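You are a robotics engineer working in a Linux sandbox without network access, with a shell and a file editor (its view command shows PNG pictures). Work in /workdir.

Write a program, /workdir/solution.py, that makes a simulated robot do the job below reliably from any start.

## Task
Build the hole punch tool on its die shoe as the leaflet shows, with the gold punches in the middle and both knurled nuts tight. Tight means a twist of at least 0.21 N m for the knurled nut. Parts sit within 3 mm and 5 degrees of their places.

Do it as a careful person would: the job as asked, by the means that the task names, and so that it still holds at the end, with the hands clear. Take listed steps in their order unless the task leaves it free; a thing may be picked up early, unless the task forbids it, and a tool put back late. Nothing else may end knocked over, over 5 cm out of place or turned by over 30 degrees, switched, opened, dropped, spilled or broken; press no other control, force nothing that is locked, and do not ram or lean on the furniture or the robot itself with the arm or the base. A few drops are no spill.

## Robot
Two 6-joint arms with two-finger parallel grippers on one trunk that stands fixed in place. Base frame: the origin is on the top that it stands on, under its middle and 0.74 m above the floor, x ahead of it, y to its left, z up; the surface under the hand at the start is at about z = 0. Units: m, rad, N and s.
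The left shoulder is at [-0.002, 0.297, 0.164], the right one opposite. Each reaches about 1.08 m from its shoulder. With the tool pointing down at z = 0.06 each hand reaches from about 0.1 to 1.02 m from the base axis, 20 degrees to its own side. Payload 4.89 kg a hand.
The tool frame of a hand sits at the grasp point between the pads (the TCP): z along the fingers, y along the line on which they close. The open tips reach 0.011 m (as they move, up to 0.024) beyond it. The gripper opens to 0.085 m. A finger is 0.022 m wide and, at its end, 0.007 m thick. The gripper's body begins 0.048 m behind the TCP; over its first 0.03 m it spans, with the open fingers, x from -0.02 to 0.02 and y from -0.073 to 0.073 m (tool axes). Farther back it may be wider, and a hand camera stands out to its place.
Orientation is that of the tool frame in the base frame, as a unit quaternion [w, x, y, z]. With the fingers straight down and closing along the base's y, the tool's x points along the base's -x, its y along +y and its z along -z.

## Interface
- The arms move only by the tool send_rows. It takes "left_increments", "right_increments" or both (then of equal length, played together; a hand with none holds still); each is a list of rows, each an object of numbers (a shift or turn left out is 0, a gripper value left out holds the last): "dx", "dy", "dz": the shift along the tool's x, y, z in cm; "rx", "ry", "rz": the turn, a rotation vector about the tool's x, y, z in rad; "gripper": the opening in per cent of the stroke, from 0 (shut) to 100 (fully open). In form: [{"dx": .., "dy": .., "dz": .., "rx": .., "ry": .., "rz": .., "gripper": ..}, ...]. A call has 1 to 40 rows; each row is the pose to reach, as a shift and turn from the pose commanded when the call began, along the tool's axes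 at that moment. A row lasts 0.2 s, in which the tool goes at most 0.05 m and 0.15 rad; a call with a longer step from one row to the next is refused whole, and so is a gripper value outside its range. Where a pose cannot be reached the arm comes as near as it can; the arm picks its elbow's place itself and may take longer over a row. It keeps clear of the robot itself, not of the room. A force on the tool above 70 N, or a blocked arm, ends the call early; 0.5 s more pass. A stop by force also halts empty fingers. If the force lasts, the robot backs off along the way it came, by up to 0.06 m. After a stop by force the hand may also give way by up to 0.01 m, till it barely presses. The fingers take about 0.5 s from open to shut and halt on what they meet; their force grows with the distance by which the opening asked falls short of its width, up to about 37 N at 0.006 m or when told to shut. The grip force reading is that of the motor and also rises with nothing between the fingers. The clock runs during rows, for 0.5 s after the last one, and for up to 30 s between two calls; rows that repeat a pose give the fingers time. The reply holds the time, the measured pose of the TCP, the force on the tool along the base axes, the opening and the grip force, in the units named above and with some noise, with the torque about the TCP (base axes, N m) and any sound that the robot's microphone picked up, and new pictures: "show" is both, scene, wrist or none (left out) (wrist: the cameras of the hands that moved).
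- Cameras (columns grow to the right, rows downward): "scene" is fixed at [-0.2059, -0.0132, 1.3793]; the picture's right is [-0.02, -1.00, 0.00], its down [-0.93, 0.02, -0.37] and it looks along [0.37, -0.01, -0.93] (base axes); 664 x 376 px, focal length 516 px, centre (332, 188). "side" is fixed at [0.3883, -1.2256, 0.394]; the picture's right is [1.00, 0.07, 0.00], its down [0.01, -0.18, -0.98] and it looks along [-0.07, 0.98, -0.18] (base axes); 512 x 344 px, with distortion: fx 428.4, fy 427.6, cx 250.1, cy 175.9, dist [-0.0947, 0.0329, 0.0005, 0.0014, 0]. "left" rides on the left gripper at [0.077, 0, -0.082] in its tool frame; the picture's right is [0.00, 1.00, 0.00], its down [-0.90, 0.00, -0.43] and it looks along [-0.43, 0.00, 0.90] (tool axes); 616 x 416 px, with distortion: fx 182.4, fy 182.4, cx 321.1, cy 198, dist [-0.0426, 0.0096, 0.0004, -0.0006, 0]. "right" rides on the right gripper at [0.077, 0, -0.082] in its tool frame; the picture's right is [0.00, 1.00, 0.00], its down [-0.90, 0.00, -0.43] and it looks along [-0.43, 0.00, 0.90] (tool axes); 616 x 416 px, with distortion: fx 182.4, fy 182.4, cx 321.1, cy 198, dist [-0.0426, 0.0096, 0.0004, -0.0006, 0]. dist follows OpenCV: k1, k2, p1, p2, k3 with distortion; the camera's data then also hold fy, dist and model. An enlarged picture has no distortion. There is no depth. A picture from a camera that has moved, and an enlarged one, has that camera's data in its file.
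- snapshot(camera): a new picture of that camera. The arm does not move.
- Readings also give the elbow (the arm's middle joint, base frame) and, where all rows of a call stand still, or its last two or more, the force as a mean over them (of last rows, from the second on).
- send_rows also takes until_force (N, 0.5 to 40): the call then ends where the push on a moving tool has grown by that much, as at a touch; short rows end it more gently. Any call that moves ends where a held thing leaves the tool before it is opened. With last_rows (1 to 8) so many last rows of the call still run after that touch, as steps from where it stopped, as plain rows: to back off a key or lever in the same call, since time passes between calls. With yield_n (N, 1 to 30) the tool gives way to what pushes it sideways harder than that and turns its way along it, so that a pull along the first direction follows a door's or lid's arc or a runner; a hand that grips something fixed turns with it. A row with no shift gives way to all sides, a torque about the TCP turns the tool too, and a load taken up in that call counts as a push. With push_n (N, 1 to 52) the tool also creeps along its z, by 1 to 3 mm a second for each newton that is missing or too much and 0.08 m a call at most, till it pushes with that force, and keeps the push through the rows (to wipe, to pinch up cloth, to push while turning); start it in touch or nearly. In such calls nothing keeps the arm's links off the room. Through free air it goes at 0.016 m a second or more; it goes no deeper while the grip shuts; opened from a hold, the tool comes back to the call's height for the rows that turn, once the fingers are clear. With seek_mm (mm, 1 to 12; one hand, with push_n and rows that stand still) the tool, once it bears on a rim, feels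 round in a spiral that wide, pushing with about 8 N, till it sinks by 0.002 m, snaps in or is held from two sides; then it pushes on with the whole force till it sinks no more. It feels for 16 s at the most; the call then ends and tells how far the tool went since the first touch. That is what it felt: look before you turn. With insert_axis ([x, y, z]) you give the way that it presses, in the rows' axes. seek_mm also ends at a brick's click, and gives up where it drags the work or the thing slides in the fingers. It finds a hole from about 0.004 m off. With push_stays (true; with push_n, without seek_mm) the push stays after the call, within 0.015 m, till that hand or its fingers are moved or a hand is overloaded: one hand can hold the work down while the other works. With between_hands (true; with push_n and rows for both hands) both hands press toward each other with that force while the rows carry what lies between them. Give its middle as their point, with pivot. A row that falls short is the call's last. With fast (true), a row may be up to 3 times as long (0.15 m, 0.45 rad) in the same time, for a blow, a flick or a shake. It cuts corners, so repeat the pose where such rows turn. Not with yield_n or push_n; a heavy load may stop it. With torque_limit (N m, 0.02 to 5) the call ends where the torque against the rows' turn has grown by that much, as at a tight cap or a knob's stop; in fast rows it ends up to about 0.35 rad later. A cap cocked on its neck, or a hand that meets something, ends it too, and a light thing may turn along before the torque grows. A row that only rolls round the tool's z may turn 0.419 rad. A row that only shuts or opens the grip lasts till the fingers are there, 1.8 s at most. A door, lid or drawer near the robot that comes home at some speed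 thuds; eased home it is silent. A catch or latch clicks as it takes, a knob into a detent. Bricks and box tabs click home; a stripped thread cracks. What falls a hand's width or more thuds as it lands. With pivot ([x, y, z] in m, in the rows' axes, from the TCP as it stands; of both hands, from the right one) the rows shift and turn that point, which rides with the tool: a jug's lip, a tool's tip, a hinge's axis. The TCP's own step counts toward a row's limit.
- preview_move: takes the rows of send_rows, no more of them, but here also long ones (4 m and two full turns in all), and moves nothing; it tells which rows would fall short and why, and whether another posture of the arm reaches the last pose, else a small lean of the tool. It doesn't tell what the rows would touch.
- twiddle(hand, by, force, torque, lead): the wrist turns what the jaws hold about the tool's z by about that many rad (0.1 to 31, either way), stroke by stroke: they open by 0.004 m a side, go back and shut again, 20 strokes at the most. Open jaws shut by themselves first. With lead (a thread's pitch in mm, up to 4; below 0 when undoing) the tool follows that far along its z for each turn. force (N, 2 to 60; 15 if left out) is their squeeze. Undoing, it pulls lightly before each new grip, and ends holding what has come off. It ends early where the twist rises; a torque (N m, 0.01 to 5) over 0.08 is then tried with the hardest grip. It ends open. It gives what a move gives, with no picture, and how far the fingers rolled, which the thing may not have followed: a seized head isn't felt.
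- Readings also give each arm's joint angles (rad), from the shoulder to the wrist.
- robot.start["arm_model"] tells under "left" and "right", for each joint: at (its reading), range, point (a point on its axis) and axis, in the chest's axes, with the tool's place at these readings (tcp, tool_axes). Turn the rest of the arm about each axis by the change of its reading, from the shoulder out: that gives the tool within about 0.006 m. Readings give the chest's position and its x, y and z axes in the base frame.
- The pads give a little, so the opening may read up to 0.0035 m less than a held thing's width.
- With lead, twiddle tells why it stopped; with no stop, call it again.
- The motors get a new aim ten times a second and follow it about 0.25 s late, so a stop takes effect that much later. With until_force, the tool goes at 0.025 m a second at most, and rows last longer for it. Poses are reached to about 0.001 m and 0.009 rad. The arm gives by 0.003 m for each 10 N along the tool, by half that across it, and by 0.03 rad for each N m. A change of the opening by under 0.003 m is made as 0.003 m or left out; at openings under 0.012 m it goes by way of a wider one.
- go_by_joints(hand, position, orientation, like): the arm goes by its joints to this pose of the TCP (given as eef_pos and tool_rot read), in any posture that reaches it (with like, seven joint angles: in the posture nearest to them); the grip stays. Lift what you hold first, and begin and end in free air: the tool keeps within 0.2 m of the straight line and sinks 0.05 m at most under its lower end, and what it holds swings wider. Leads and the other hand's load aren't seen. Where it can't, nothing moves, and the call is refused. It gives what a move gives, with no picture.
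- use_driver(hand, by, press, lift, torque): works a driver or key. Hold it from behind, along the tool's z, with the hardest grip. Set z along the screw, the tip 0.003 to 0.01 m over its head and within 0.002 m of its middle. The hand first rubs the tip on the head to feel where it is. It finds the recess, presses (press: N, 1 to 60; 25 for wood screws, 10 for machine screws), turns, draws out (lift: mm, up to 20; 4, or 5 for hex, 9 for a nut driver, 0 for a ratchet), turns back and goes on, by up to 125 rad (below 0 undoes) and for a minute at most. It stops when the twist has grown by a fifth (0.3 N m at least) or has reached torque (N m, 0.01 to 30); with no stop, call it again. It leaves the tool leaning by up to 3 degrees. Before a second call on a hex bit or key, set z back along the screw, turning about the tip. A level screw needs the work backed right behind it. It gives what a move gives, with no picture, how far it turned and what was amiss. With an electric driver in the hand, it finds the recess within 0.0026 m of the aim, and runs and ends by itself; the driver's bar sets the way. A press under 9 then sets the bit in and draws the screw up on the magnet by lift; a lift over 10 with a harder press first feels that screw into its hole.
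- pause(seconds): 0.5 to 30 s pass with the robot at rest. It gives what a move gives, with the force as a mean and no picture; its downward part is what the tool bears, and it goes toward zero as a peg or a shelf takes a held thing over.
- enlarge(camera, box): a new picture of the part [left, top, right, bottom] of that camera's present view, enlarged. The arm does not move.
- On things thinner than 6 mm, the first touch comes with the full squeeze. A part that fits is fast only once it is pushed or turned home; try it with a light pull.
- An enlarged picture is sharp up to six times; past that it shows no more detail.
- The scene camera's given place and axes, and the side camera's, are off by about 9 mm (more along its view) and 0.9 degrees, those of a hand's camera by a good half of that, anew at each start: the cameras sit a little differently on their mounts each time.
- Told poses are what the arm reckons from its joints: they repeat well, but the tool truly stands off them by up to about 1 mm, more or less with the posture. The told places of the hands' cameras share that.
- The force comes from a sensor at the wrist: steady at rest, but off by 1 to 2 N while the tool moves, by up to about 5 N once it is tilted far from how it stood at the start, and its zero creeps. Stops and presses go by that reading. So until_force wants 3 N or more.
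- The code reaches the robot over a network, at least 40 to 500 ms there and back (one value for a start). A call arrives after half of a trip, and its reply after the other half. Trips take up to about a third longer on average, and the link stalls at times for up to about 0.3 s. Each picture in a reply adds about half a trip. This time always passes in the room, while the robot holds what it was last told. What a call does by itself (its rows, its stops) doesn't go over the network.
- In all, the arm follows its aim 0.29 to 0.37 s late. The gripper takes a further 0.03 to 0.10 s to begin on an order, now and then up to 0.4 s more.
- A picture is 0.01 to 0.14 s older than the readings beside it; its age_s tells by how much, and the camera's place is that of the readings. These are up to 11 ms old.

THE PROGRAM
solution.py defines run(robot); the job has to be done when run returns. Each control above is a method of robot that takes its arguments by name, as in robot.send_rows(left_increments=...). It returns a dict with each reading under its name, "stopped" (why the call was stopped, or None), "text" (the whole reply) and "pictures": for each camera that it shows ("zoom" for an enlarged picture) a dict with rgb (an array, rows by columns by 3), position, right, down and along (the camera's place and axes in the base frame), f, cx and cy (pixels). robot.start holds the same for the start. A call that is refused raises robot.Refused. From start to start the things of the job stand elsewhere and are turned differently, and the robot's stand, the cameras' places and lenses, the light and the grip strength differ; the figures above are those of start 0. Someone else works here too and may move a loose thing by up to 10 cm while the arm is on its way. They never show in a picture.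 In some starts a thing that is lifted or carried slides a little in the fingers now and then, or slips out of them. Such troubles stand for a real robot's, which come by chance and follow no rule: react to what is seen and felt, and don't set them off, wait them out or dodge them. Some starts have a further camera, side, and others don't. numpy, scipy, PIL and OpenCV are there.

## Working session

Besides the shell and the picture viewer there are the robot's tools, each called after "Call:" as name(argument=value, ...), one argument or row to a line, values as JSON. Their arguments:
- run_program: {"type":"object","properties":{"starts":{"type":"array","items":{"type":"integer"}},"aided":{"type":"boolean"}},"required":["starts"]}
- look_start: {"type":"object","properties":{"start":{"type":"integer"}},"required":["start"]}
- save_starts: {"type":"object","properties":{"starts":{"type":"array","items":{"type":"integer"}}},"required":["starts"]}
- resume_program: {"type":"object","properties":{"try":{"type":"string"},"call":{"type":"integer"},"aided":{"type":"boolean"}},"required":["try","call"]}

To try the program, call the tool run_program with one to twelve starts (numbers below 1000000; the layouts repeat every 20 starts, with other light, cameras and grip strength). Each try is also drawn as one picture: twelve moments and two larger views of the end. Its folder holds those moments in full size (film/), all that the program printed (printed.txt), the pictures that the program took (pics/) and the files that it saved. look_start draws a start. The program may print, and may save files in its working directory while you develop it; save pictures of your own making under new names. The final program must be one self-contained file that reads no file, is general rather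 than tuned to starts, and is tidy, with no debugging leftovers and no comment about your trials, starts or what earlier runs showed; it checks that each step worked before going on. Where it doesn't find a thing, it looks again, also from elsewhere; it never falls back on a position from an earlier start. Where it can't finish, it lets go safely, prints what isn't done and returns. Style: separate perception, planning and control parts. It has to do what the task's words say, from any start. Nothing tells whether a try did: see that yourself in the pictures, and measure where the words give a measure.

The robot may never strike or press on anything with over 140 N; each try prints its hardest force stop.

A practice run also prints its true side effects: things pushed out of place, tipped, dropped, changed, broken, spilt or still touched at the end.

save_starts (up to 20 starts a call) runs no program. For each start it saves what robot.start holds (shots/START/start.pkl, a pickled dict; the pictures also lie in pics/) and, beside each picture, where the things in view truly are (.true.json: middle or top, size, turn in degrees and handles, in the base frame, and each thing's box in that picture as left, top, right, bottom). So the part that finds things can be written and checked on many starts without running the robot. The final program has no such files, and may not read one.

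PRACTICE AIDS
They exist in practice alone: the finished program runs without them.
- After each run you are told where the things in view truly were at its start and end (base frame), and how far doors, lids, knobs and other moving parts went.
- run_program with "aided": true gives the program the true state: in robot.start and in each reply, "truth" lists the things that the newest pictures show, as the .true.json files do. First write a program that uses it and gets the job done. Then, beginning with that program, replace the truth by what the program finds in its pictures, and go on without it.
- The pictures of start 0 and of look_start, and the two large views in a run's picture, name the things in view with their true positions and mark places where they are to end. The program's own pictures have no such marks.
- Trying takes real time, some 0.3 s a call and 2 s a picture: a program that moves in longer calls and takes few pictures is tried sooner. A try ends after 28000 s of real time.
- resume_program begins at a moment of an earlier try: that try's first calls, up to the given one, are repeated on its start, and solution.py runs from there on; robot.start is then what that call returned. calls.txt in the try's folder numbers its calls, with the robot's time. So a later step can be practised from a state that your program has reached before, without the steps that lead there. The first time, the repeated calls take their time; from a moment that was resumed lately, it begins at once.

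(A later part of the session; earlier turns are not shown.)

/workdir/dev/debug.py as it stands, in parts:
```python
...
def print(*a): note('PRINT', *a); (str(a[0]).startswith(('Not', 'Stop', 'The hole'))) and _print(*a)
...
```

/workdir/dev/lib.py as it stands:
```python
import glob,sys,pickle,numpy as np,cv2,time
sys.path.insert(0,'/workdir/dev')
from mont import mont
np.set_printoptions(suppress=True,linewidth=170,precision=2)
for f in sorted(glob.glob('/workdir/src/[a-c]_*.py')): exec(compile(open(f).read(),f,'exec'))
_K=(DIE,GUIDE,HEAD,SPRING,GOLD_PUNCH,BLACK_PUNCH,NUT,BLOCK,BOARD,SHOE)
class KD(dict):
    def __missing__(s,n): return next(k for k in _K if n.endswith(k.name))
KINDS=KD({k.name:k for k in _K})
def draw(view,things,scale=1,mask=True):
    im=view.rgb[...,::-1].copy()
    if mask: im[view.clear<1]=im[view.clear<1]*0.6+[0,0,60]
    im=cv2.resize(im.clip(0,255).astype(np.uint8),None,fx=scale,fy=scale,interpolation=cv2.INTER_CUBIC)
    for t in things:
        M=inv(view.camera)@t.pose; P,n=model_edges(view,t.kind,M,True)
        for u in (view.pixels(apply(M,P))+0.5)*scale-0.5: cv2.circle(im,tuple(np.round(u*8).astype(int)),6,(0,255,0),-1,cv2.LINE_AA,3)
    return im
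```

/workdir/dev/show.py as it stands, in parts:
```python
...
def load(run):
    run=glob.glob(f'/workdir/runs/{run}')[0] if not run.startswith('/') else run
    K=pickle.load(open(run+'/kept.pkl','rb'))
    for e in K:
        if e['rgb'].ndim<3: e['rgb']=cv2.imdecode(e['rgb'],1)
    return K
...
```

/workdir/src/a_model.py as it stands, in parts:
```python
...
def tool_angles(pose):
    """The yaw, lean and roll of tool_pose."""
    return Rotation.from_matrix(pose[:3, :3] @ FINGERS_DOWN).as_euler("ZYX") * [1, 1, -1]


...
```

Call:
run_program(
  starts=[111,114,115,117,118,119,104,129],
)

```text
start 111: the program ran to its end; ended at 773 s after 486 calls; force stops 0; side effects: none; picture: runs/032_start111/film.png
truly, at the start (base frame, m): black die plate middle [0.26, 0.205, 0.006], turned -75.0 degrees; silver guide plate middle [0.348, 0.247, 0.006], turned -95.0 degrees; blue head plate middle [0.431, 0.225, 0.005], turned -91.0 degrees; thin black punch middle [0.365, -0.173, 0.024], turned -65.0 degrees; thick gold punch middle [0.395, -0.239, 0.024], turned -65.0 degrees; thick gold punch middle [0.35, -0.141, 0.024], turned -65.0 degrees; thin black punch middle [0.38, -0.206, 0.024], turned -65.0 degrees; red die spring middle [0.241, -0.096, 0.023], turned -70.0 degrees; red die spring middle [0.266, -0.163, 0.023], turned -70.0 degrees; knurled nut middle [0.191, -0.115, 0.017], turned -70.0 degrees; knurled nut middle [0.216, -0.182, 0.017], turned -70.0 degrees; leaflet middle [0.582, 0.065, 0.133], turned -85.0 degrees; punch block middle [0.373, -0.19, 0.015], turned -65.0 degrees
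truly, at the end (base frame, m): black die plate middle [0.33, 0.02, 0.026], turned -90.0 degrees; silver guide plate middle [0.33, 0.02, 0.056], turned -90.0 degrees; blue head plate middle [0.431, 0.225, 0.005], turned -91.0 degrees; thin black punch middle [0.378, -0.183, 0.024], turned -87.0 degrees; thick gold punch middle [0.382, -0.115, 0.006], turned 75.0 degrees; thick gold punch middle [0.33, 0.01, 0.056], turned -66.0 degrees; thin black punch middle [0.389, -0.216, 0.024], turned -57.0 degrees; red die spring middle [0.33, -0.042, 0.035], turned 69.0 degrees; red die spring middle [0.331, 0.081, 0.035], turned -66.0 degrees; knurled nut middle [0.191, -0.115, 0.017], turned -70.0 degrees; knurled nut middle [0.216, -0.182, 0.017], turned -70.0 degrees; punch block middle [0.383, -0.199, 0.015], turned -72.0 degrees; parts board middle [0.229, -0.139, 0.011], turned -70.0 degrees; leaflet middle [0.582, 0.065, 0.133], turned -85.0 degrees
Stopped: the left gold punch was not found
Not done: left gold punch, right black punch, left black punch, head plate, right nut, left nut

start 114: the program ran to its end; ended at 1112 s after 626 calls; force stops 0; side effects: none; picture: runs/032_start114/film.png
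truly, at the start (base frame, m): black die plate middle [0.203, 0.184, 0.006], turned -77.0 degrees; silver guide plate middle [0.303, 0.234, 0.006], turned -72.0 degrees; blue head plate middle [0.397, 0.297, 0.005], turned -88.0 degrees; thin black punch middle [0.377, -0.244, 0.024], turned -79.0 degrees; thick gold punch middle [0.391, -0.315, 0.024], turned -79.0 degrees; thick gold punch middle [0.37, -0.209, 0.024], turned -79.0 degrees; thin black punch middle [0.384, -0.279, 0.024], turned -79.0 degrees; red die spring middle [0.277, -0.182, 0.023], turned -122.0 degrees; red die spring middle [0.239, -0.242, 0.023], turned -122.0 degrees; knurled nut middle [0.232, -0.153, 0.017], turned -122.0 degrees; knurled nut middle [0.193, -0.214, 0.017], turned -122.0 degrees; leaflet middle [0.56, 0.019, 0.133], turned -87.0 degrees; punch block middle [0.38, -0.262, 0.015], turned -79.0 degrees
truly, at the end (base frame, m): black die plate middle [0.33, 0.02, 0.026], turned -90.0 degrees; silver guide plate middle [0.33, 0.02, 0.056], turned -90.0 degrees; blue head plate middle [0.397, 0.297, 0.005], turned -88.0 degrees; thin black punch middle [0.349, -0.083, 0.02], turned -75.0 degrees; thick gold punch middle [0.329, 0.011, 0.056], turned -78.0 degrees; thick gold punch middle [0.33, 0.03, 0.056], turned -58.0 degrees; thin black punch middle [0.33, -0.009, 0.056], turned -78.0 degrees; red die spring middle [0.33, 0.082, 0.035], turned -113.0 degrees; red die spring middle [0.33, -0.042, 0.035], turned -111.0 degrees; knurled nut middle [0.232, -0.153, 0.017], turned -122.0 degrees; knurled nut middle [0.193, -0.214, 0.017], turned -122.0 degrees; punch block middle [0.379, -0.262, 0.015], turned -79.0 degrees; parts board middle [0.236, -0.198, 0.011],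 turned -122.0 degrees; leaflet middle [0.56, 0.019, 0.133], turned -87.0 degrees
Stopped: the left black punch could not be fitted
Not done: left black punch, head plate, right nut, left nut

start 115: the program ran to its end; ended at 1120 s after 546 calls; force stops 0; side effects: none; picture: runs/032_start115/film.png
truly, at the start (base frame, m): black die plate middle [0.246, 0.13, 0.006], turned -118.0 degrees; silver guide plate middle [0.32, 0.281, 0.006], turned -111.0 degrees; blue head plate middle [0.419, 0.196, 0.005], turned -92.0 degrees; thin black punch middle [0.385, -0.154, 0.024], turned -66.0 degrees; thick gold punch middle [0.415, -0.22, 0.024], turned -66.0 degrees; thick gold punch middle [0.371, -0.121, 0.024], turned -66.0 degrees; thin black punch middle [0.4, -0.187, 0.024], turned -66.0 degrees; red die spring middle [0.27, -0.194, 0.023], turned -75.0 degrees; red die spring middle [0.289, -0.263, 0.023], turned -75.0 degrees; knurled nut middle [0.218, -0.207, 0.017], turned -75.0 degrees; knurled nut middle [0.236, -0.277, 0.017], turned -75.0 degrees; leaflet middle [0.586, -0.046, 0.133], turned -98.0 degrees; punch block middle [0.393, -0.17, 0.015], turned -66.0 degrees
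truly, at the end (base frame, m): black die plate middle [0.33, 0.02, 0.026], turned -90.0 degrees; silver guide plate middle [0.33, 0.02, 0.056], turned -90.0 degrees; blue head plate middle [0.33, 0.019, 0.082], turned -90.0 degrees; thin black punch middle [0.33, -0.009, 0.056], turned -45.0 degrees; thick gold punch middle [0.33, 0.029, 0.056], turned -73.0 degrees; thick gold punch middle [0.329, 0.011, 0.056], turned -75.0 degrees; thin black punch middle [0.329, 0.048, 0.056], turned -74.0 degrees; red die spring middle [0.33, 0.082, 0.035], turned -67.0 degrees; red die spring middle [0.331, -0.043, 0.035], turned -68.0 degrees; knurled nut middle [0.33, -0.042, 0.095], turned -95.0 degrees; knurled nut middle [0.33, 0.082, 0.095], turned -62.0 degrees; punch block middle [0.392, -0.171, 0.015], turned -65.0 degrees; parts board middle [0.254, -0.235, 0.011], turned -75.0 degrees; leaflet middle [0.586, -0.046, 0.133], turned -98.0 degrees
The hole punch tool is built and both nuts are tight.

start 117: the program ran to its end; ended at 1367 s after 797 calls; force stops 0; side effects: none; picture: runs/032_start117/film.png
truly, at the start (base frame, m): black die plate middle [0.204, 0.232, 0.006], turned -115.0 degrees; silver guide plate middle [0.292, 0.288, 0.006], turned -93.0 degrees; blue head plate middle [0.442, 0.231, 0.005], turned -90.0 degrees; thin black punch middle [0.434, -0.192, 0.024], turned -105.0 degrees; thick gold punch middle [0.415, -0.262, 0.024], turned -105.0 degrees; thick gold punch middle [0.443, -0.157, 0.024], turned -105.0 degrees; thin black punch middle [0.425, -0.227, 0.024], turned -105.0 degrees; red die spring middle [0.269, -0.185, 0.023], turned -81.0 degrees; red die spring middle [0.28, -0.256, 0.023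], turned -81.0 degrees; knurled nut middle [0.215, -0.194, 0.017], turned -81.0 degrees; knurled nut middle [0.226, -0.265, 0.017], turned -81.0 degrees; leaflet middle [0.594, 0.0, 0.133], turned -88.0 degrees; punch block middle [0.429, -0.21, 0.015], turned -105.0 degrees
truly, at the end (base frame, m): black die plate middle [0.33, 0.02, 0.026], turned -90.0 degrees; silver guide plate middle [0.33, 0.02, 0.056], turned -90.0 degrees; blue head plate middle [0.442, 0.231, 0.005], turned -90.0 degrees; thin black punch middle [0.485, 0.089, 0.007], turned -171.0 degrees; thick gold punch middle [0.33, 0.011, 0.056], turned -2.0 degrees; thick gold punch middle [0.33, 0.03, 0.056], turned -105.0 degrees; thin black punch middle [0.33, -0.008, 0.056], turned -135.0 degrees; red die spring middle [0.33, -0.042, 0.035], turned -80.0 degrees; red die spring middle [0.33, 0.082, 0.035], turned -69.0 degrees; knurled nut middle [0.215, -0.194, 0.017], turned -81.0 degrees; knurled nut middle [0.226, -0.265, 0.017], turned -81.0 degrees; punch block middle [0.429, -0.21, 0.015], turned -105.0 degrees; parts board middle [0.249, -0.225, 0.011], turned -81.0 degrees; leaflet middle [0.597, -0.001, 0.133], turned -88.0 degrees
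Stopped: the left black punch could not be fitted
Not done: left black punch, head plate, right nut, left nut

start 118: the program ran to its end; ended at 1395 s after 772 calls; force stops 0; side effects: none; picture: runs/032_start118/film.png
truly, at the start (base frame, m): black die plate middle [0.25, 0.293, 0.006], turned -94.0 degrees; silver guide plate middle [0.201, 0.126, 0.006], turned -112.0 degrees; blue head plate middle [0.345, 0.22, 0.005], turned -101.0 degrees; thin black punch middle [0.431, -0.199, 0.024], turned -103.0 degrees; thick gold punch middle [0.414, -0.269, 0.024], turned -103.0 degrees; thick gold punch middle [0.439, -0.164, 0.024], turned -103.0 degrees; thin black punch middle [0.423, -0.234, 0.024], turned -103.0 degrees; red die spring middle [0.315, -0.158, 0.023], turned -99.0 degrees; red die spring middle [0.304, -0.229, 0.023], turned -99.0 degrees; knurled nut middle [0.261, -0.15, 0.017], turned -99.0 degrees; knurled nut middle [0.251, -0.221, 0.017], turned -99.0 degrees; leaflet middle [0.626, 0.055, 0.133], turned -79.0 degrees; punch block middle [0.427, -0.217, 0.015], turned -103.0 degrees
truly, at the end (base frame, m): black die plate middle [0.33, 0.02, 0.026], turned -90.0 degrees; silver guide plate middle [0.33, 0.02, 0.056], turned -90.0 degrees; blue head plate middle [0.33, 0.02, 0.082], turned -90.0 degrees; thin black punch middle [0.33, 0.048, 0.056], turned 166.0 degrees; thick gold punch middle [0.33, 0.011, 0.056], turned 165.0 degrees; thick gold punch middle [0.33, 0.03, 0.056], turned -135.0 degrees; thin black punch middle [0.33, -0.008, 0.056], turned -106.0 degrees; red die spring middle [0.331, 0.082, 0.035], turned -99.0 degrees; red die spring middle [0.33, -0.041, 0.035], turned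 23.0 degrees; knurled nut middle [0.33, 0.082, 0.095], turned -67.0 degrees; knurled nut middle [0.33, -0.042, 0.095], turned -122.0 degrees; leaflet middle [0.526, 0.202, 0.133], turned -94.0 degrees; punch block middle [0.427, -0.217, 0.015], turned -104.0 degrees; parts board middle [0.284, -0.19, 0.011], turned -99.0 degrees
The hole punch tool is built and both nuts are tight.

start 119: the program ran to its end; ended at 908 s after 784 calls; force stops 0; side effects: none; picture: runs/032_start119/film.png
truly, at the start (base frame, m): black die plate middle [0.181, 0.159, 0.006], turned -59.0 degrees; silver guide plate middle [0.304, 0.303, 0.006], turned -116.0 degrees; blue head plate middle [0.452, 0.144, 0.005], turned -117.0 degrees; thin black punch middle [0.47, -0.215, 0.024], turned -89.0 degrees; thick gold punch middle [0.471, -0.287, 0.024], turned -89.0 degrees; thick gold punch middle [0.47, -0.179, 0.024], turned -89.0 degrees; thin black punch middle [0.471, -0.251, 0.024], turned -89.0 degrees; red die spring middle [0.32, -0.18, 0.023], turned -119.0 degrees; red die spring middle [0.285, -0.243, 0.023], turned -119.0 degrees; knurled nut middle [0.273, -0.154, 0.017], turned -119.0 degrees; knurled nut middle [0.238, -0.216, 0.017], turned -119.0 degrees; leaflet middle [0.625, 0.102, 0.133], turned -89.0 degrees; punch block middle [0.47, -0.233, 0.015], turned -89.0 degrees
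truly, at the end (base frame, m): black die plate middle [0.33, 0.02, 0.026], turned -90.0 degrees; silver guide plate middle [0.33, 0.02, 0.056], turned -90.0 degrees; blue head plate middle [0.394, 0.079, 0.018], turned -77.0 degrees; thin black punch middle [0.33, -0.008, 0.056], turned -65.0 degrees; thick gold punch middle [0.329, 0.011, 0.056], turned -76.0 degrees; thick gold punch middle [0.33, 0.03, 0.056], turned -77.0 degrees; thin black punch middle [0.33, 0.049, 0.056], turned -75.0 degrees; red die spring middle [0.33, 0.082, 0.035], turned -96.0 degrees; red die spring middle [0.33, -0.041, 0.035], turned -117.0 degrees; knurled nut middle [0.273, -0.154, 0.017], turned -119.0 degrees; knurled nut middle [0.238, -0.216, 0.017], turned -119.0 degrees; parts board middle [0.28, -0.199, 0.011], turned -119.0 degrees; punch block middle [0.471, -0.233, 0.015], turned -89.0 degrees; leaflet middle [0.625, 0.102, 0.133], turned -89.0 degrees
Stopped: the head plate could not be fitted
Not done: head plate, right nut, left nut

start 104: the program ran to its end; ended at 1116 s after 577 calls; force stops 0; side effects: none; picture: runs/032_start104/film.png
truly, at the start (base frame, m): black die plate middle [0.199, 0.26, 0.006], turned -112.0 degrees; silver guide plate middle [0.282, 0.281, 0.006], turned -90.0 degrees; blue head plate middle [0.415, 0.193, 0.005], turned -72.0 degrees; thin black punch middle [0.309, -0.229, 0.024], turned -76.0 degrees; thick gold punch middle [0.327, -0.299, 0.024], turned -76.0 degrees; thick gold punch middle [0.3, -0.194, 0.024], turned -76.0 degrees; thin black punch middle [0.318, -0.264, 0.024], turned -76.0 degrees; red die spring middle [0.192, -0.134, 0.023], turned -68.0 degrees; red die spring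 middle [0.218, -0.201, 0.023], turned -68.0 degrees; knurled nut middle [0.141, -0.154, 0.017], turned -68.0 degrees; knurled nut middle [0.168, -0.221, 0.017], turned -68.0 degrees; leaflet middle [0.602, -0.064, 0.133], turned -95.0 degrees; punch block middle [0.314, -0.246, 0.015], turned -76.0 degrees
truly, at the end (base frame, m): black die plate middle [0.33, 0.02, 0.026], turned -90.0 degrees; silver guide plate middle [0.33, 0.02, 0.056], turned -90.0 degrees; blue head plate middle [0.33, 0.02, 0.082], turned -90.0 degrees; thin black punch middle [0.33, -0.008, 0.056], turned -75.0 degrees; thick gold punch middle [0.33, 0.03, 0.056], turned -75.0 degrees; thick gold punch middle [0.33, 0.012, 0.056], turned -75.0 degrees; thin black punch middle [0.33, 0.049, 0.056], turned 136.0 degrees; red die spring middle [0.331, -0.042, 0.035], turned -24.0 degrees; red die spring middle [0.33, 0.082, 0.035], turned -68.0 degrees; knurled nut middle [0.33, 0.082, 0.095], turned -3.0 degrees; knurled nut middle [0.33, -0.042, 0.095], turned -72.0 degrees; punch block middle [0.313, -0.246, 0.015], turned -75.0 degrees; parts board middle [0.18, -0.177, 0.011], turned -68.0 degrees; leaflet middle [0.602, -0.064, 0.133], turned -95.0 degrees
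The hole punch tool is built and both nuts are tight.

start 129: the program ran to its end; ended at 972 s after 415 calls; force stops 0; side effects: none; picture: runs/032_start129/film.png
truly, at the start (base frame, m): black die plate middle [0.153, 0.186, 0.006], turned -108.0 degrees; silver guide plate middle [0.319, 0.229, 0.006], turned -61.0 degrees; blue head plate middle [0.445, 0.264, 0.005], turned -91.0 degrees; thin black punch middle [0.426, -0.166, 0.024], turned -80.0 degrees; thick gold punch middle [0.438, -0.237, 0.024], turned -80.0 degrees; thick gold punch middle [0.42, -0.131, 0.024], turned -80.0 degrees; thin black punch middle [0.432, -0.201, 0.024], turned -80.0 degrees; red die spring middle [0.283, -0.207, 0.023], turned -91.0 degrees; red die spring middle [0.282, -0.279, 0.023], turned -91.0 degrees; knurled nut middle [0.229, -0.206, 0.017], turned -91.0 degrees; knurled nut middle [0.228, -0.278, 0.017], turned -91.0 degrees; leaflet middle [0.611, 0.105, 0.133], turned -89.0 degrees; punch block middle [0.429, -0.184, 0.015], turned -80.0 degrees
truly, at the end (base frame, m): black die plate middle [0.33, 0.02, 0.026], turned -90.0 degrees; silver guide plate middle [0.33, 0.02, 0.056], turned -90.0 degrees; blue head plate middle [0.33, 0.02, 0.082], turned -90.0 degrees; thin black punch middle [0.33, -0.008, 0.056], turned -96.0 degrees; thick gold punch middle [0.33, 0.029, 0.056], turned -80.0 degrees; thick gold punch middle [0.33, 0.011, 0.056], turned -59.0 degrees; thin black punch middle [0.33, 0.049, 0.056], turned -66.0 degrees; red die spring middle [0.33, -0.042, 0.035], turned -91.0 degrees; red die spring middle [0.33, 0.082, 0.035], turned 179.0 degrees; knurled nut middle [0.33, -0.042, 0.095], turned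 -112.0 degrees; knurled nut middle [0.33, 0.082, 0.095], turned -148.0 degrees; parts board middle [0.256, -0.243, 0.011], turned -91.0 degrees; punch block middle [0.433, -0.177, 0.015], turned -80.0 degrees; leaflet middle [0.611, 0.105, 0.133], turned -89.0 degrees
The hole punch tool is built and both nuts are tight.
```

```bash
cd /workdir; grep -h "^    seek" runs/032_*/notes.txt | cut -c1-110 | head -20; for s in 111 118; do echo == $s; python3 dev/stat.py 032 | awk "/^032_start$s/{p=1;print;next} /^032_/{p=0} p" | grep -v "on purpose" | awk '!s[$0]++' | grep -v "check_grasp.*q 0.[5-9]\|w 30/54 | to table" | cut -c1-130; done
```

```text
    seek True [329.7 -41.9 122.5] [' [-0.0002, -0.0002, -0.0004]'] 666.40 
    seek True [329.9  82.3 122.2] [' [-0.0001, -0.0002, -0.0001]'] 945.50 
    seek True [330.  -41.5 121.7] [': [-0.0002, 0.0002, -0.0007]'] 752.30 
    seek True [330.4  81.4 122.4] [' [-0.0001, -0.0002, -0.0001]'] 961.90 
    seek True [330.  -40.8 122.8] [': [-0.0001, 0.0007, -0.0002]'] 789.20 
    seek True [330.1  83.1 122.8] [': [-0.0001, 0.0002, -0.0001]'] 1228.60 
    seek True [329.5 -41.4 122.9] ['ouch: [0.0, 0.0002, -0.0001]'] 514.90 
    seek True [329.6  82.2 122.5] ['t touch: [0.0, -0.0002, 0.0]'] 802.00 
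== 111
032_start111 FAILED grip 24.50 seeks 0
 INJ drop die plate at [295.1 112.1 137.7]
 #25 solved 3 of 3 die plate [284.7 134.1  17.9] tilt 16 yaw 102 q 0.77
  | grasp [-77.8 -11.5 -0.6] w 50/74 | to seat [330.2 19.9 26. ] [-89.9 4.1 -0. ]
 INJ drop spring at [270.9 -77.1 148.8]
 #40 solved 3 of 3 spring [276.5 -50.6  14.2] tilt 0 yaw -4 q 0.84
 INJ drop spring at [298.2 -40.2 147.5]
 #55 solved 3 of 3 spring [289.1 -79.   14.2] tilt 0 yaw -15 q 0.78
 INJ drop gold punch at [346.5 -37.  163.9]
 #80 solved 3 of 3 gold punch [ 344.2 -105.5    6.3] tilt 84 yaw 174 q 0.88
 NO MOVE gold punch [ 344.2 -105.5    6.3] tilt 84 yaw 174 q 0.88
 SHOVE (array([376.6, -90.7,  27. ]), array([ 344.7, -105.3,   27. ]), array([114.6,   0. ,  -0. ]))
 #84 solved 3 of 3 gold punch [ 323.3 -117.4    6.3] tilt 83 yaw -151 q 0.86
  | grasp [138. -28.4 -7.5] w 40/64 | to table [ 440. -120. 7.] [90. 0. -0.]
  left gold punch #87 confirm [-0.6  0.2  0. ] q 0.3
 PRINT The left gold punch: it is not where it was
 #92 solved 3 of 3 gold punch [ 323.3 -117.5    6.3] tilt 83 yaw -152 q 0.88
  | grasp [-41.9 28.4 7.4] w 40/64 | to table [ 440. -120. 7.] [-0. 0. 0.]
 PRINT The left gold punch: the fingers did not close on it
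 #101 solved 3 of 3 gold punch [ 327.7 -104.6    6.3] tilt 83 yaw 173 q 0.86
 NO MOVE gold punch [ 327.7 -104.6    6.3] tilt 83 yaw 173 q 0.86
 SHOVE None
 PRINT The left gold punch: the fingers can't get at it
 #107 solved 3 of 3 gold punch [ 327.9 -104.4    6.4] tilt 84 yaw -151 q 0.87
 NO MOVE gold punch [ 327.9 -104.4    6.4] tilt 84 yaw -151 q 0.87
 SHOVE (array([ 293.9, -109.5,   27. ]), array([387.9, -95.4,  27. ]), array([98.5,  0. , -0. ]))
 #111 solved 3 of 3 gold punch [ 381.9 -114.9    9.3] tilt 97 yaw 168 q 0.21
 #115 solved 3 of 3 gold punch [ 380.9 -111.1    7.8] tilt 92 yaw -155 q 0.25
 #119 solved 3 of 3 gold punch [ 381.9 -114.7    9.2] tilt 97 yaw 150 q 0.23
 #123 solved 3 of 3 gold punch [ 380.6 -111.2    7.6] tilt 92 yaw -134 q 0.26
 #127 solved 3 of 3 gold punch [ 380.8 -111.3    9.3] tilt 97 yaw 173 q 0.21
 #132 solved 3 of 3 gold punch [ 380.7 -110.8    7.4] tilt 91 yaw 171 q 0.28
 #136 solved 3 of 3 gold punch [ 381.3 -114.7    9.2] tilt 97 yaw 156 q 0.21
 #140 solved 3 of 3 gold punch [ 380.4 -113.4    9.5] tilt 72 yaw -0 q 0.28
 PRINT Stopped: the left gold punch was not found
 PRINT Not done: left gold punch, right black punch, left black punch, head plate, right nut, left nut
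== 118
032_start118 OK grip 34.20 seeks 2
 INJ drop spring at [325.7 -72.7 148.4]
 #32 solved 3 of 3 spring [308.5 -98.6  12.2] tilt 87 yaw 141 q 0.72
  | grasp [104.1 -37.2 -0. ] w 24/48 | to seat [330. -41.5 41. ] [-45. 55.6 0. ]
  right spring #39 verify [ 0.1 -0.  -3.1] q 0.73
 INJ drop gold punch at [348.9 -51.1 165. ]
 #60 solved 3 of 3 gold punch [274.3 -94.9   6.3] tilt 83 yaw -58 q 0.67
  | grasp [ 8.1 0. -0. ] w 14/20 | to table [440. -80. 7.9] [90. 7.4 0. ]
 #68 solved 3 of 3 gold punch [443.6 -81.    6.3] tilt 83 yaw 35 q 0.63
  | grasp [84.9 28.6 -0. ] w 14/38 | to seat [330.1 11. 68. ] [ 90. -54. 0.]
 INJ drop gold punch at [361.4 -25.2 145.4]
 #84 solved 3 of 3 gold punch [ 412.9 -122.7    6.3] tilt 84 yaw 151 q 0.70
  | grasp [118.6 0. -0. ] w 14/38 | to table [440. -80. 7.4] [90. 6.4 0. ]
 #92 solved 3 of 3 gold punch [444.7 -81.1   6.2] tilt 83 yaw 141 q 0.58
  | grasp [85.9 28.6 -0. ] w 14/38 | to seat [330.1 30. 68. ] [ 90. -54.4 -0. ]
 INJ drop black punch at [330.1  -8.  125.7]
 #107 solved 3 of 3 black punch [408.3   4.4   6.8] tilt 89 yaw -5 q 0.78
  | grasp [18.4 0. -0. ] w 14/38 | to table [260. 160. 7.] [-135. 1.5 -0. ]
 #115 solved 3 of 3 black punch [258.6 162.2   7.1] tilt 90 yaw -44 q 0.91
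  | grasp [-135.1 37.2 -0. ] w 14/38 | to seat [329.7 -8.6 68. ] [-90. -53. -0.]
  right black punch #122 verify [-0.  -0.   0.6] q 0.42
 INJ drop black punch at [ 419.  -167.7  145.3]
 #130 solved 3 of 3 black punch [407.5 -35.3   7. ] tilt 90 yaw 178 q 0.84
  | grasp [84.7 0. -0. ] w 14/26 | to table [440. -80. 7.] [135. -0.4 -0. ]
 #138 solved 3 of 3 black punch [439.8 -80.    7. ] tilt 90 yaw 48 q 0.78
  | grasp [135.1 -37.2 -0. ] w 14/38 | to seat [330.2 49. 68. ] [-90. 52.9 -0. ]
 INJ drop nut at [300.9 -16.8 145.5]
 #163 solved 3 of 3 nut [298.2 -54.3  28.5] tilt 0 yaw -147 q 0.76
  left nut #167 confirm [0.5 0.4 0. ] q 0.25
 PRINT The left nut: it is not where it was
 #172 solved 3 of 3 nut [298.2 -54.2  28.5] tilt 0 yaw -162 q 0.74
  left nut #175 confirm [0.8 0.4 0. ] q 0.54
  left nut #176 confirm [1.  1.2 0. ] q 0.31
 #181 solved 3 of 3 nut [298.2 -54.4  28.5] tilt 0 yaw 6 q 0.88
  left nut #185 confirm [0.5 0.3 0. ] q 0.23
 #190 solved 3 of 3 nut [298.3 -54.4  28.5] tilt 0 yaw 7 q 0.85
  left nut #193 confirm [0.7 0.4 0. ] q 0.34
 #198 solved 3 of 3 nut [298.2 -54.3  28.5] tilt 0 yaw 4 q 0.88
  left nut #202 confirm [0.3 0.5 0. ] q 0.02
 #207 solved 3 of 3 nut [298.3 -54.3  28.5] tilt 0 yaw 6 q 0.88
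  left nut #211 confirm [0.9 0.8 0. ] q 0.36
  left nut #212 check_grasp [-0.  -0.  -3.3] q 0.33
  left nut #213 check_grasp [ 0.  -0.  -1.6] q 0.15
  left nut #214 confirm [-1.7 -2.8  0. ] q 0.06
 #222 solved 3 of 3 nut [ 419.7 -100.2    8.5] tilt 0 yaw -59 q 0.86
```

View /workdir/runs/032_start118/film.png

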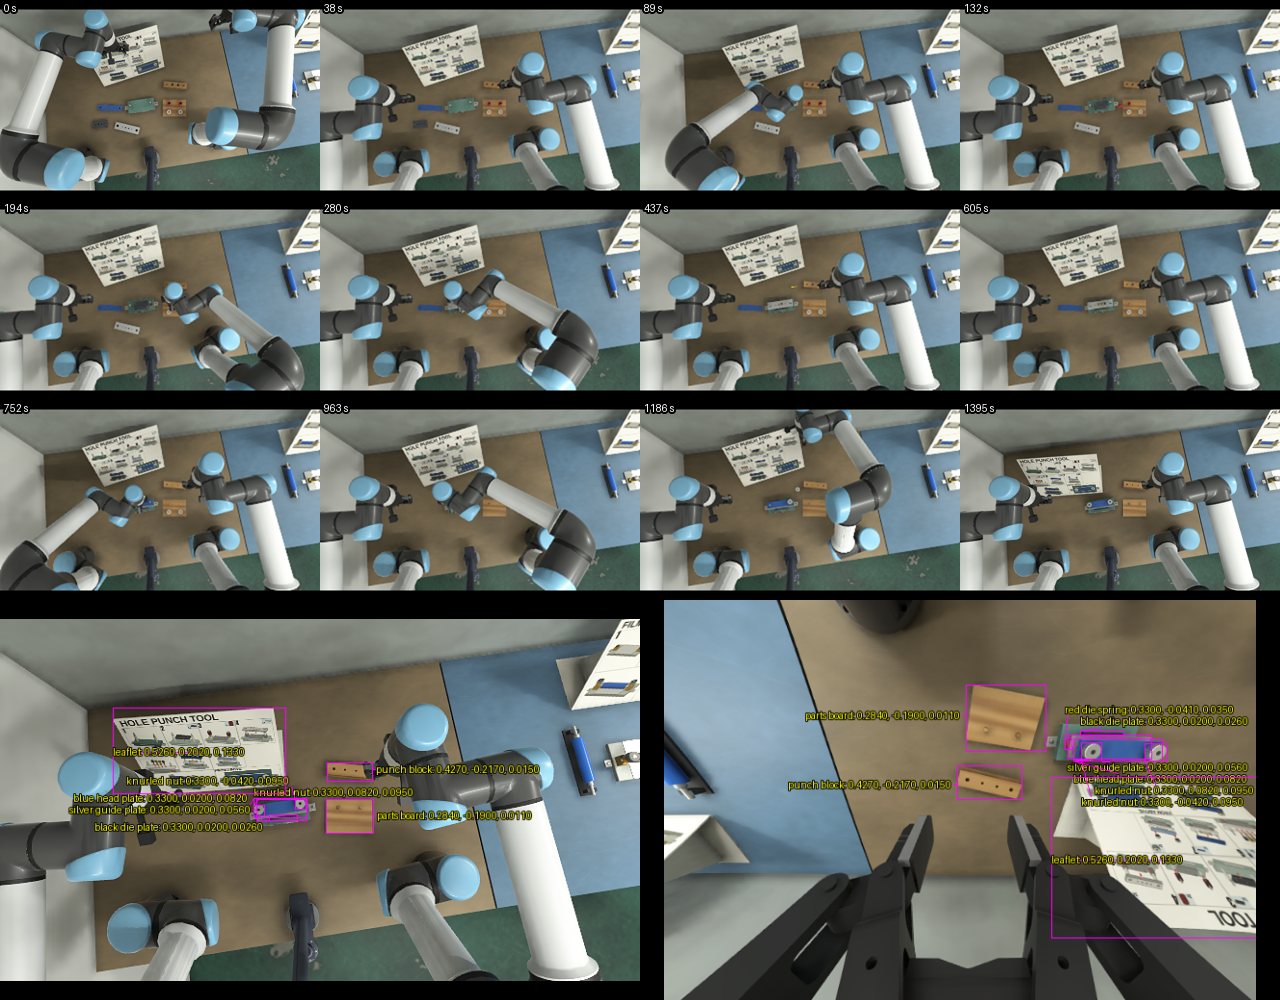

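```bash
cd /workdir; awk '/#214 confirm/{p=1} p' runs/032_start118/notes.txt | grep -v "    left \[" | cut -c1-150 | sed 's/  */ /g' | head -14; cd dev; python3 - <<'E'
from show import *
K=load('032_start118')
for i in range(216,222): print(i,K[i]['tag'],K[i]['tool'][:3,3]*1000,np.degrees(tool_angles(K[i]['tool'])))
print([(p[:3,3],h) for c,p,h in K[218]['known'] if h.max()>0.1])
E
python3 show.py 032_start118 193,211,212,214,217,218,219,220,221
```

```text
 #214 confirm shift [-1.7 -2.8 0. ] turn [-0. 0. -0.] q 0.06
PRINT The left nut: it is not where it was
 stock punch block [ 427.4 -217.2 15. ] tilt 0 yaw -104 q 0.98
 stock parts board [ 283.7 -190.1 4. ] tilt 0 yaw -99 q 0.99
left nut 1178.50 cpu 51.39
 #218 blobs nut [[597.0, -93.0], [421.0, -99.0], [577.0, -127.0]]
 #222 solved 3 of 3 nut [ 419.7 -100.2 8.5] tilt 0 yaw -59 q 0.86
 move nut [ 419.7 -100.2 8.5] tilt 0 yaw -59 q 0.86 | grasp [90. 0. -0.] w 30/54 | to seat [330.2 82.5 94.5] [90. 0. -0.]
 #225 confirm shift [-0. 0.5 0. ] turn [-0. 0. -0.] q 0.96
 #226 confirm shift [0.1 0.3 0. ] turn [-0. 0. -0.] q 0.96
 gripped 28.8 [0.5 0.8 0.7] 34.80
 #227 check_grasp shift [ 0. 0. -0.1] turn [0. 0. 0.] q 0.94
 #228 check_grasp shift [ 0. 0. -0.1] turn [-0. 0. -0.] q 0.99
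 stop feel the force on the tool changed by as much as was | [330.1 83. 123. ] [1.2 1.5 0.8] w 28.8
216 take_stock [ 329.6 -260.2  339.4] [ 0.42 -0.23 -0.09]
217 take_stock [ 329.6 -260.2  339.4] [ 0.42 -0.23 -0.09]
218 overlook [ 329.7 -260.1  339.4] [ 0.42 -0.23 -0.09]
219 examine [ 686.9 -166.8  180. ] [-90.     0.17   0.06]
220 examine [537.  -80.3 179.9] [-90.02   0.17   0.05]
221 examine [ 539.7 -115.1  180. ] [90.2  -0.14 -0.05]
[(array([0.65, 0.19, 0.11]), array([0.1 , 0.08, 0.14])), (array([0.66, 0.13, 0.11]), array([0.1 , 0.14, 0.14]))]
```

View /workdir/pics/m.png

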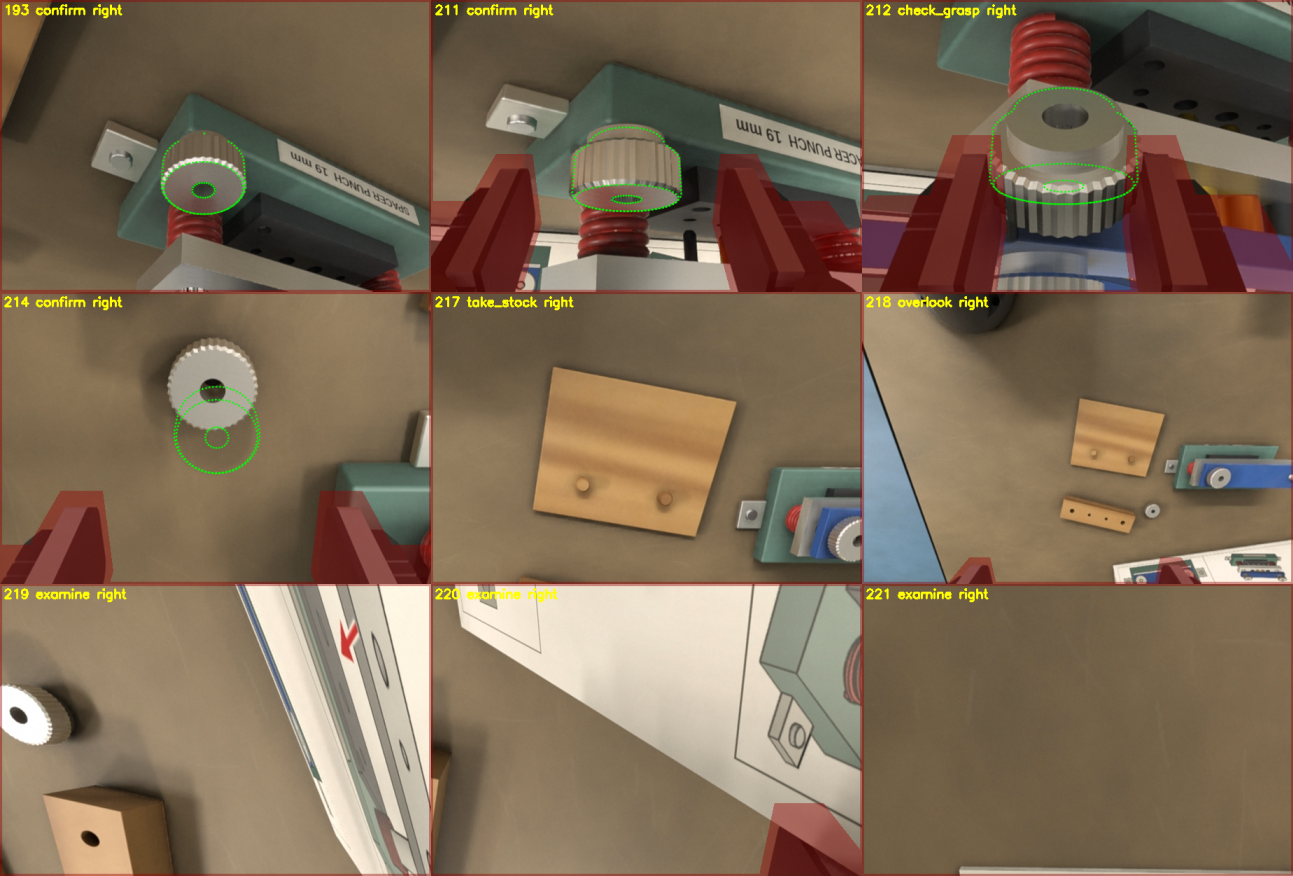

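```bash
cd /workdir
for s in 114 117 119; do echo == $s; awk '/INJ/{n=NR} {a[NR]=$0} END{for(i=n;i<=NR;i++)print a[i]}' runs/032_start$s/notes.txt | grep -v "on purpose\|stock\| cpu \|blobs" | sed 's/  */ /g; s/the force on the tool changed by as much as was//' | awk '{k=$0; gsub(/[-0-9. #]/,"",k)} c[k]++<3' | cut -c1-150 | head -22; done; python3 - <<'E'
import json,glob
for t in json.load(open(glob.glob('/workdir/shots/0/pics/*scene.true.json')[0]))['things']:
    if t['name']=='leaflet': print(t)
E
```

```text
== 114
INJ drop black punch at [ 355.3 -113.5 165. ]
 stop bring None | thud [344.8 -48.6 164.7] [-0.2 -0.6 0.5] w 21.3
 gripped 0.0 [ 0. -0.6 0.4] 32.40
 #90 solved 3 of 3 black punch [358.5 -78.5 20. ] tilt 180 yaw -179 q 0.67
 NO MOVE black punch [358.5 -78.5 20. ] tilt 180 yaw -179 q 0.67
 NO MOVE black punch [358.5 -78.5 20. ] tilt 180 yaw -179 q 0.67
 SHOVE None
 SHOVE None
PRINT The left black punch: the fingers can't get at it
 #95 solved 2 of 3 black punch [467.5 230.5 -14.9] tilt 30 yaw -105 q 0.00
 #99 solved 3 of 3 black punch [358.3 -78.6 20. ] tilt 180 yaw -179 q 0.70
 NO MOVE black punch [358.3 -78.6 20. ] tilt 180 yaw -179 q 0.70
 SHOVE None
PRINT The left black punch: the fingers can't get at it
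PRINT The left black punch: the fingers can't get at it
 SHOVE (array([382.4, -70. , 27. ]), array([357.9, -95. , 27. ]), array([135.6, 0. , -0. ]))
 stop feel  | [365.3 -91.9 28.8] [ 2.5 -0.8 0. ] w 0.0
PRINT Stopped: the left black punch could not be fitted
PRINT Not done: left black punch, head plate, right nut, left nut
== 117
INJ drop black punch at [329.7 48.5 145. ]
 gripped 0.0 [-0.1 0.7 0. ] 23.10
 #127 solved 2 of 3 black punch [396.5 130.2 148.4] tilt 118 yaw 14 q 0.09
 #130 solved 3 of 3 black punch [491.7 -22.6 6.9] tilt 90 yaw 8 q 0.67
 NO MOVE black punch [491.7 -22.6 6.9] tilt 90 yaw 8 q 0.67
 NO MOVE black punch [491.7 -22.6 6.9] tilt 90 yaw 8 q 0.67
 SHOVE (array([482.3, 13.2, 29.3]), array([485.4, -81.7, 29.3]), array([ 1.9, -20.1, -0. ]))
 #134 solved 2 of 3 black punch [515.7 103.8 48.3] tilt 89 yaw 130 q 0.00
 NO MOVE black punch [ 496.7 -112.1 6.2] tilt 83 yaw 167 q 0.68
 SHOVE (array([ 486.2, -149.4, 29.3]), array([476.6, -54.9, 29.3]), array([ 5.8, -20.1, 0. ]))
 move black punch [489.7 -29.8 7. ] tilt 90 yaw 2 q 0.71 | grasp [ 3.3 -11.5 0.2] w 40/64 | to table [420. -80. 7.] [-0. 0. -0.]
 #144 confirm shift [-0. 0.7 0. ] turn [ -0. -0. -29.] q 0.81
 #145 confirm shift [ 0.2 -0.6 0. ] turn [ 0. -0. 10.1] q 0.86
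 gripped 14.0 [-0.9 1.1 7.4] 29.10
PRINT The left black punch: the fingers did not close on it
 SHOVE (array([482.3, -77.1, 29.3]), array([474.9, 17.6, 29.3]), array([ 4.5, -20.1, -0. ]))
 move black punch [485.1 71.1 7.3] tilt 91 yaw -13 q 0.67 | grasp [ 6.2 -11.5 0.8] w 40/64 | to table [340. 180. 7.] [-45. 0. -0.]
 #174 confirm shift [-0.6 0.3 0. ] turn [ 0. 0. -8.3] q 0.78
 gripped 14.4 [-0.6 0.8 4.8] 29.00
PRINT The left black punch: the fingers did not close on it
PRINT Stopped: the left black punch could not be fitted
PRINT Not done: left black punch, head plate, right nut, left nut
== 119
INJ drop head plate at [354.9 43.3 142. ]
 gripped 0.0 [-0.8 0.2 -0.3] 22.90
 #75 solved 3 of 3 head plate [394.4 78.6 18.6] tilt 90 yaw -77 q 0.79
 NO MOVE head plate [394.4 78.6 18.6] tilt 90 yaw -77 q 0.79
 NO MOVE head plate [394.4 78.6 18.6] tilt 90 yaw -77 q 0.79
 SHOVE None
 SHOVE None
PRINT The head plate: the fingers can't get at it
 #82 solved 3 of 3 head plate [394.7 78.5 18.5] tilt 90 yaw -77 q 0.77
 NO MOVE head plate [394.7 78.5 18.5] tilt 90 yaw -77 q 0.77
 SHOVE None
PRINT The head plate: the fingers can't get at it
 #89 solved 3 of 3 head plate [394.5 78.5 18.5] tilt 90 yaw -77 q 0.77
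PRINT The head plate: the fingers can't get at it
PRINT Stopped: the head plate could not be fitted
PRINT Not done: head plate, right nut, left nut
{'name': 'leaflet', 'centre': [0.604, 0.099, 0.133], 'size': [0.42, 0.193, 0.265], 'yaw': -102.0, 'tilt': 0, 'foot_top_z': [0.0, 0.265], 'box': [210, 39, 365, 143]}
```

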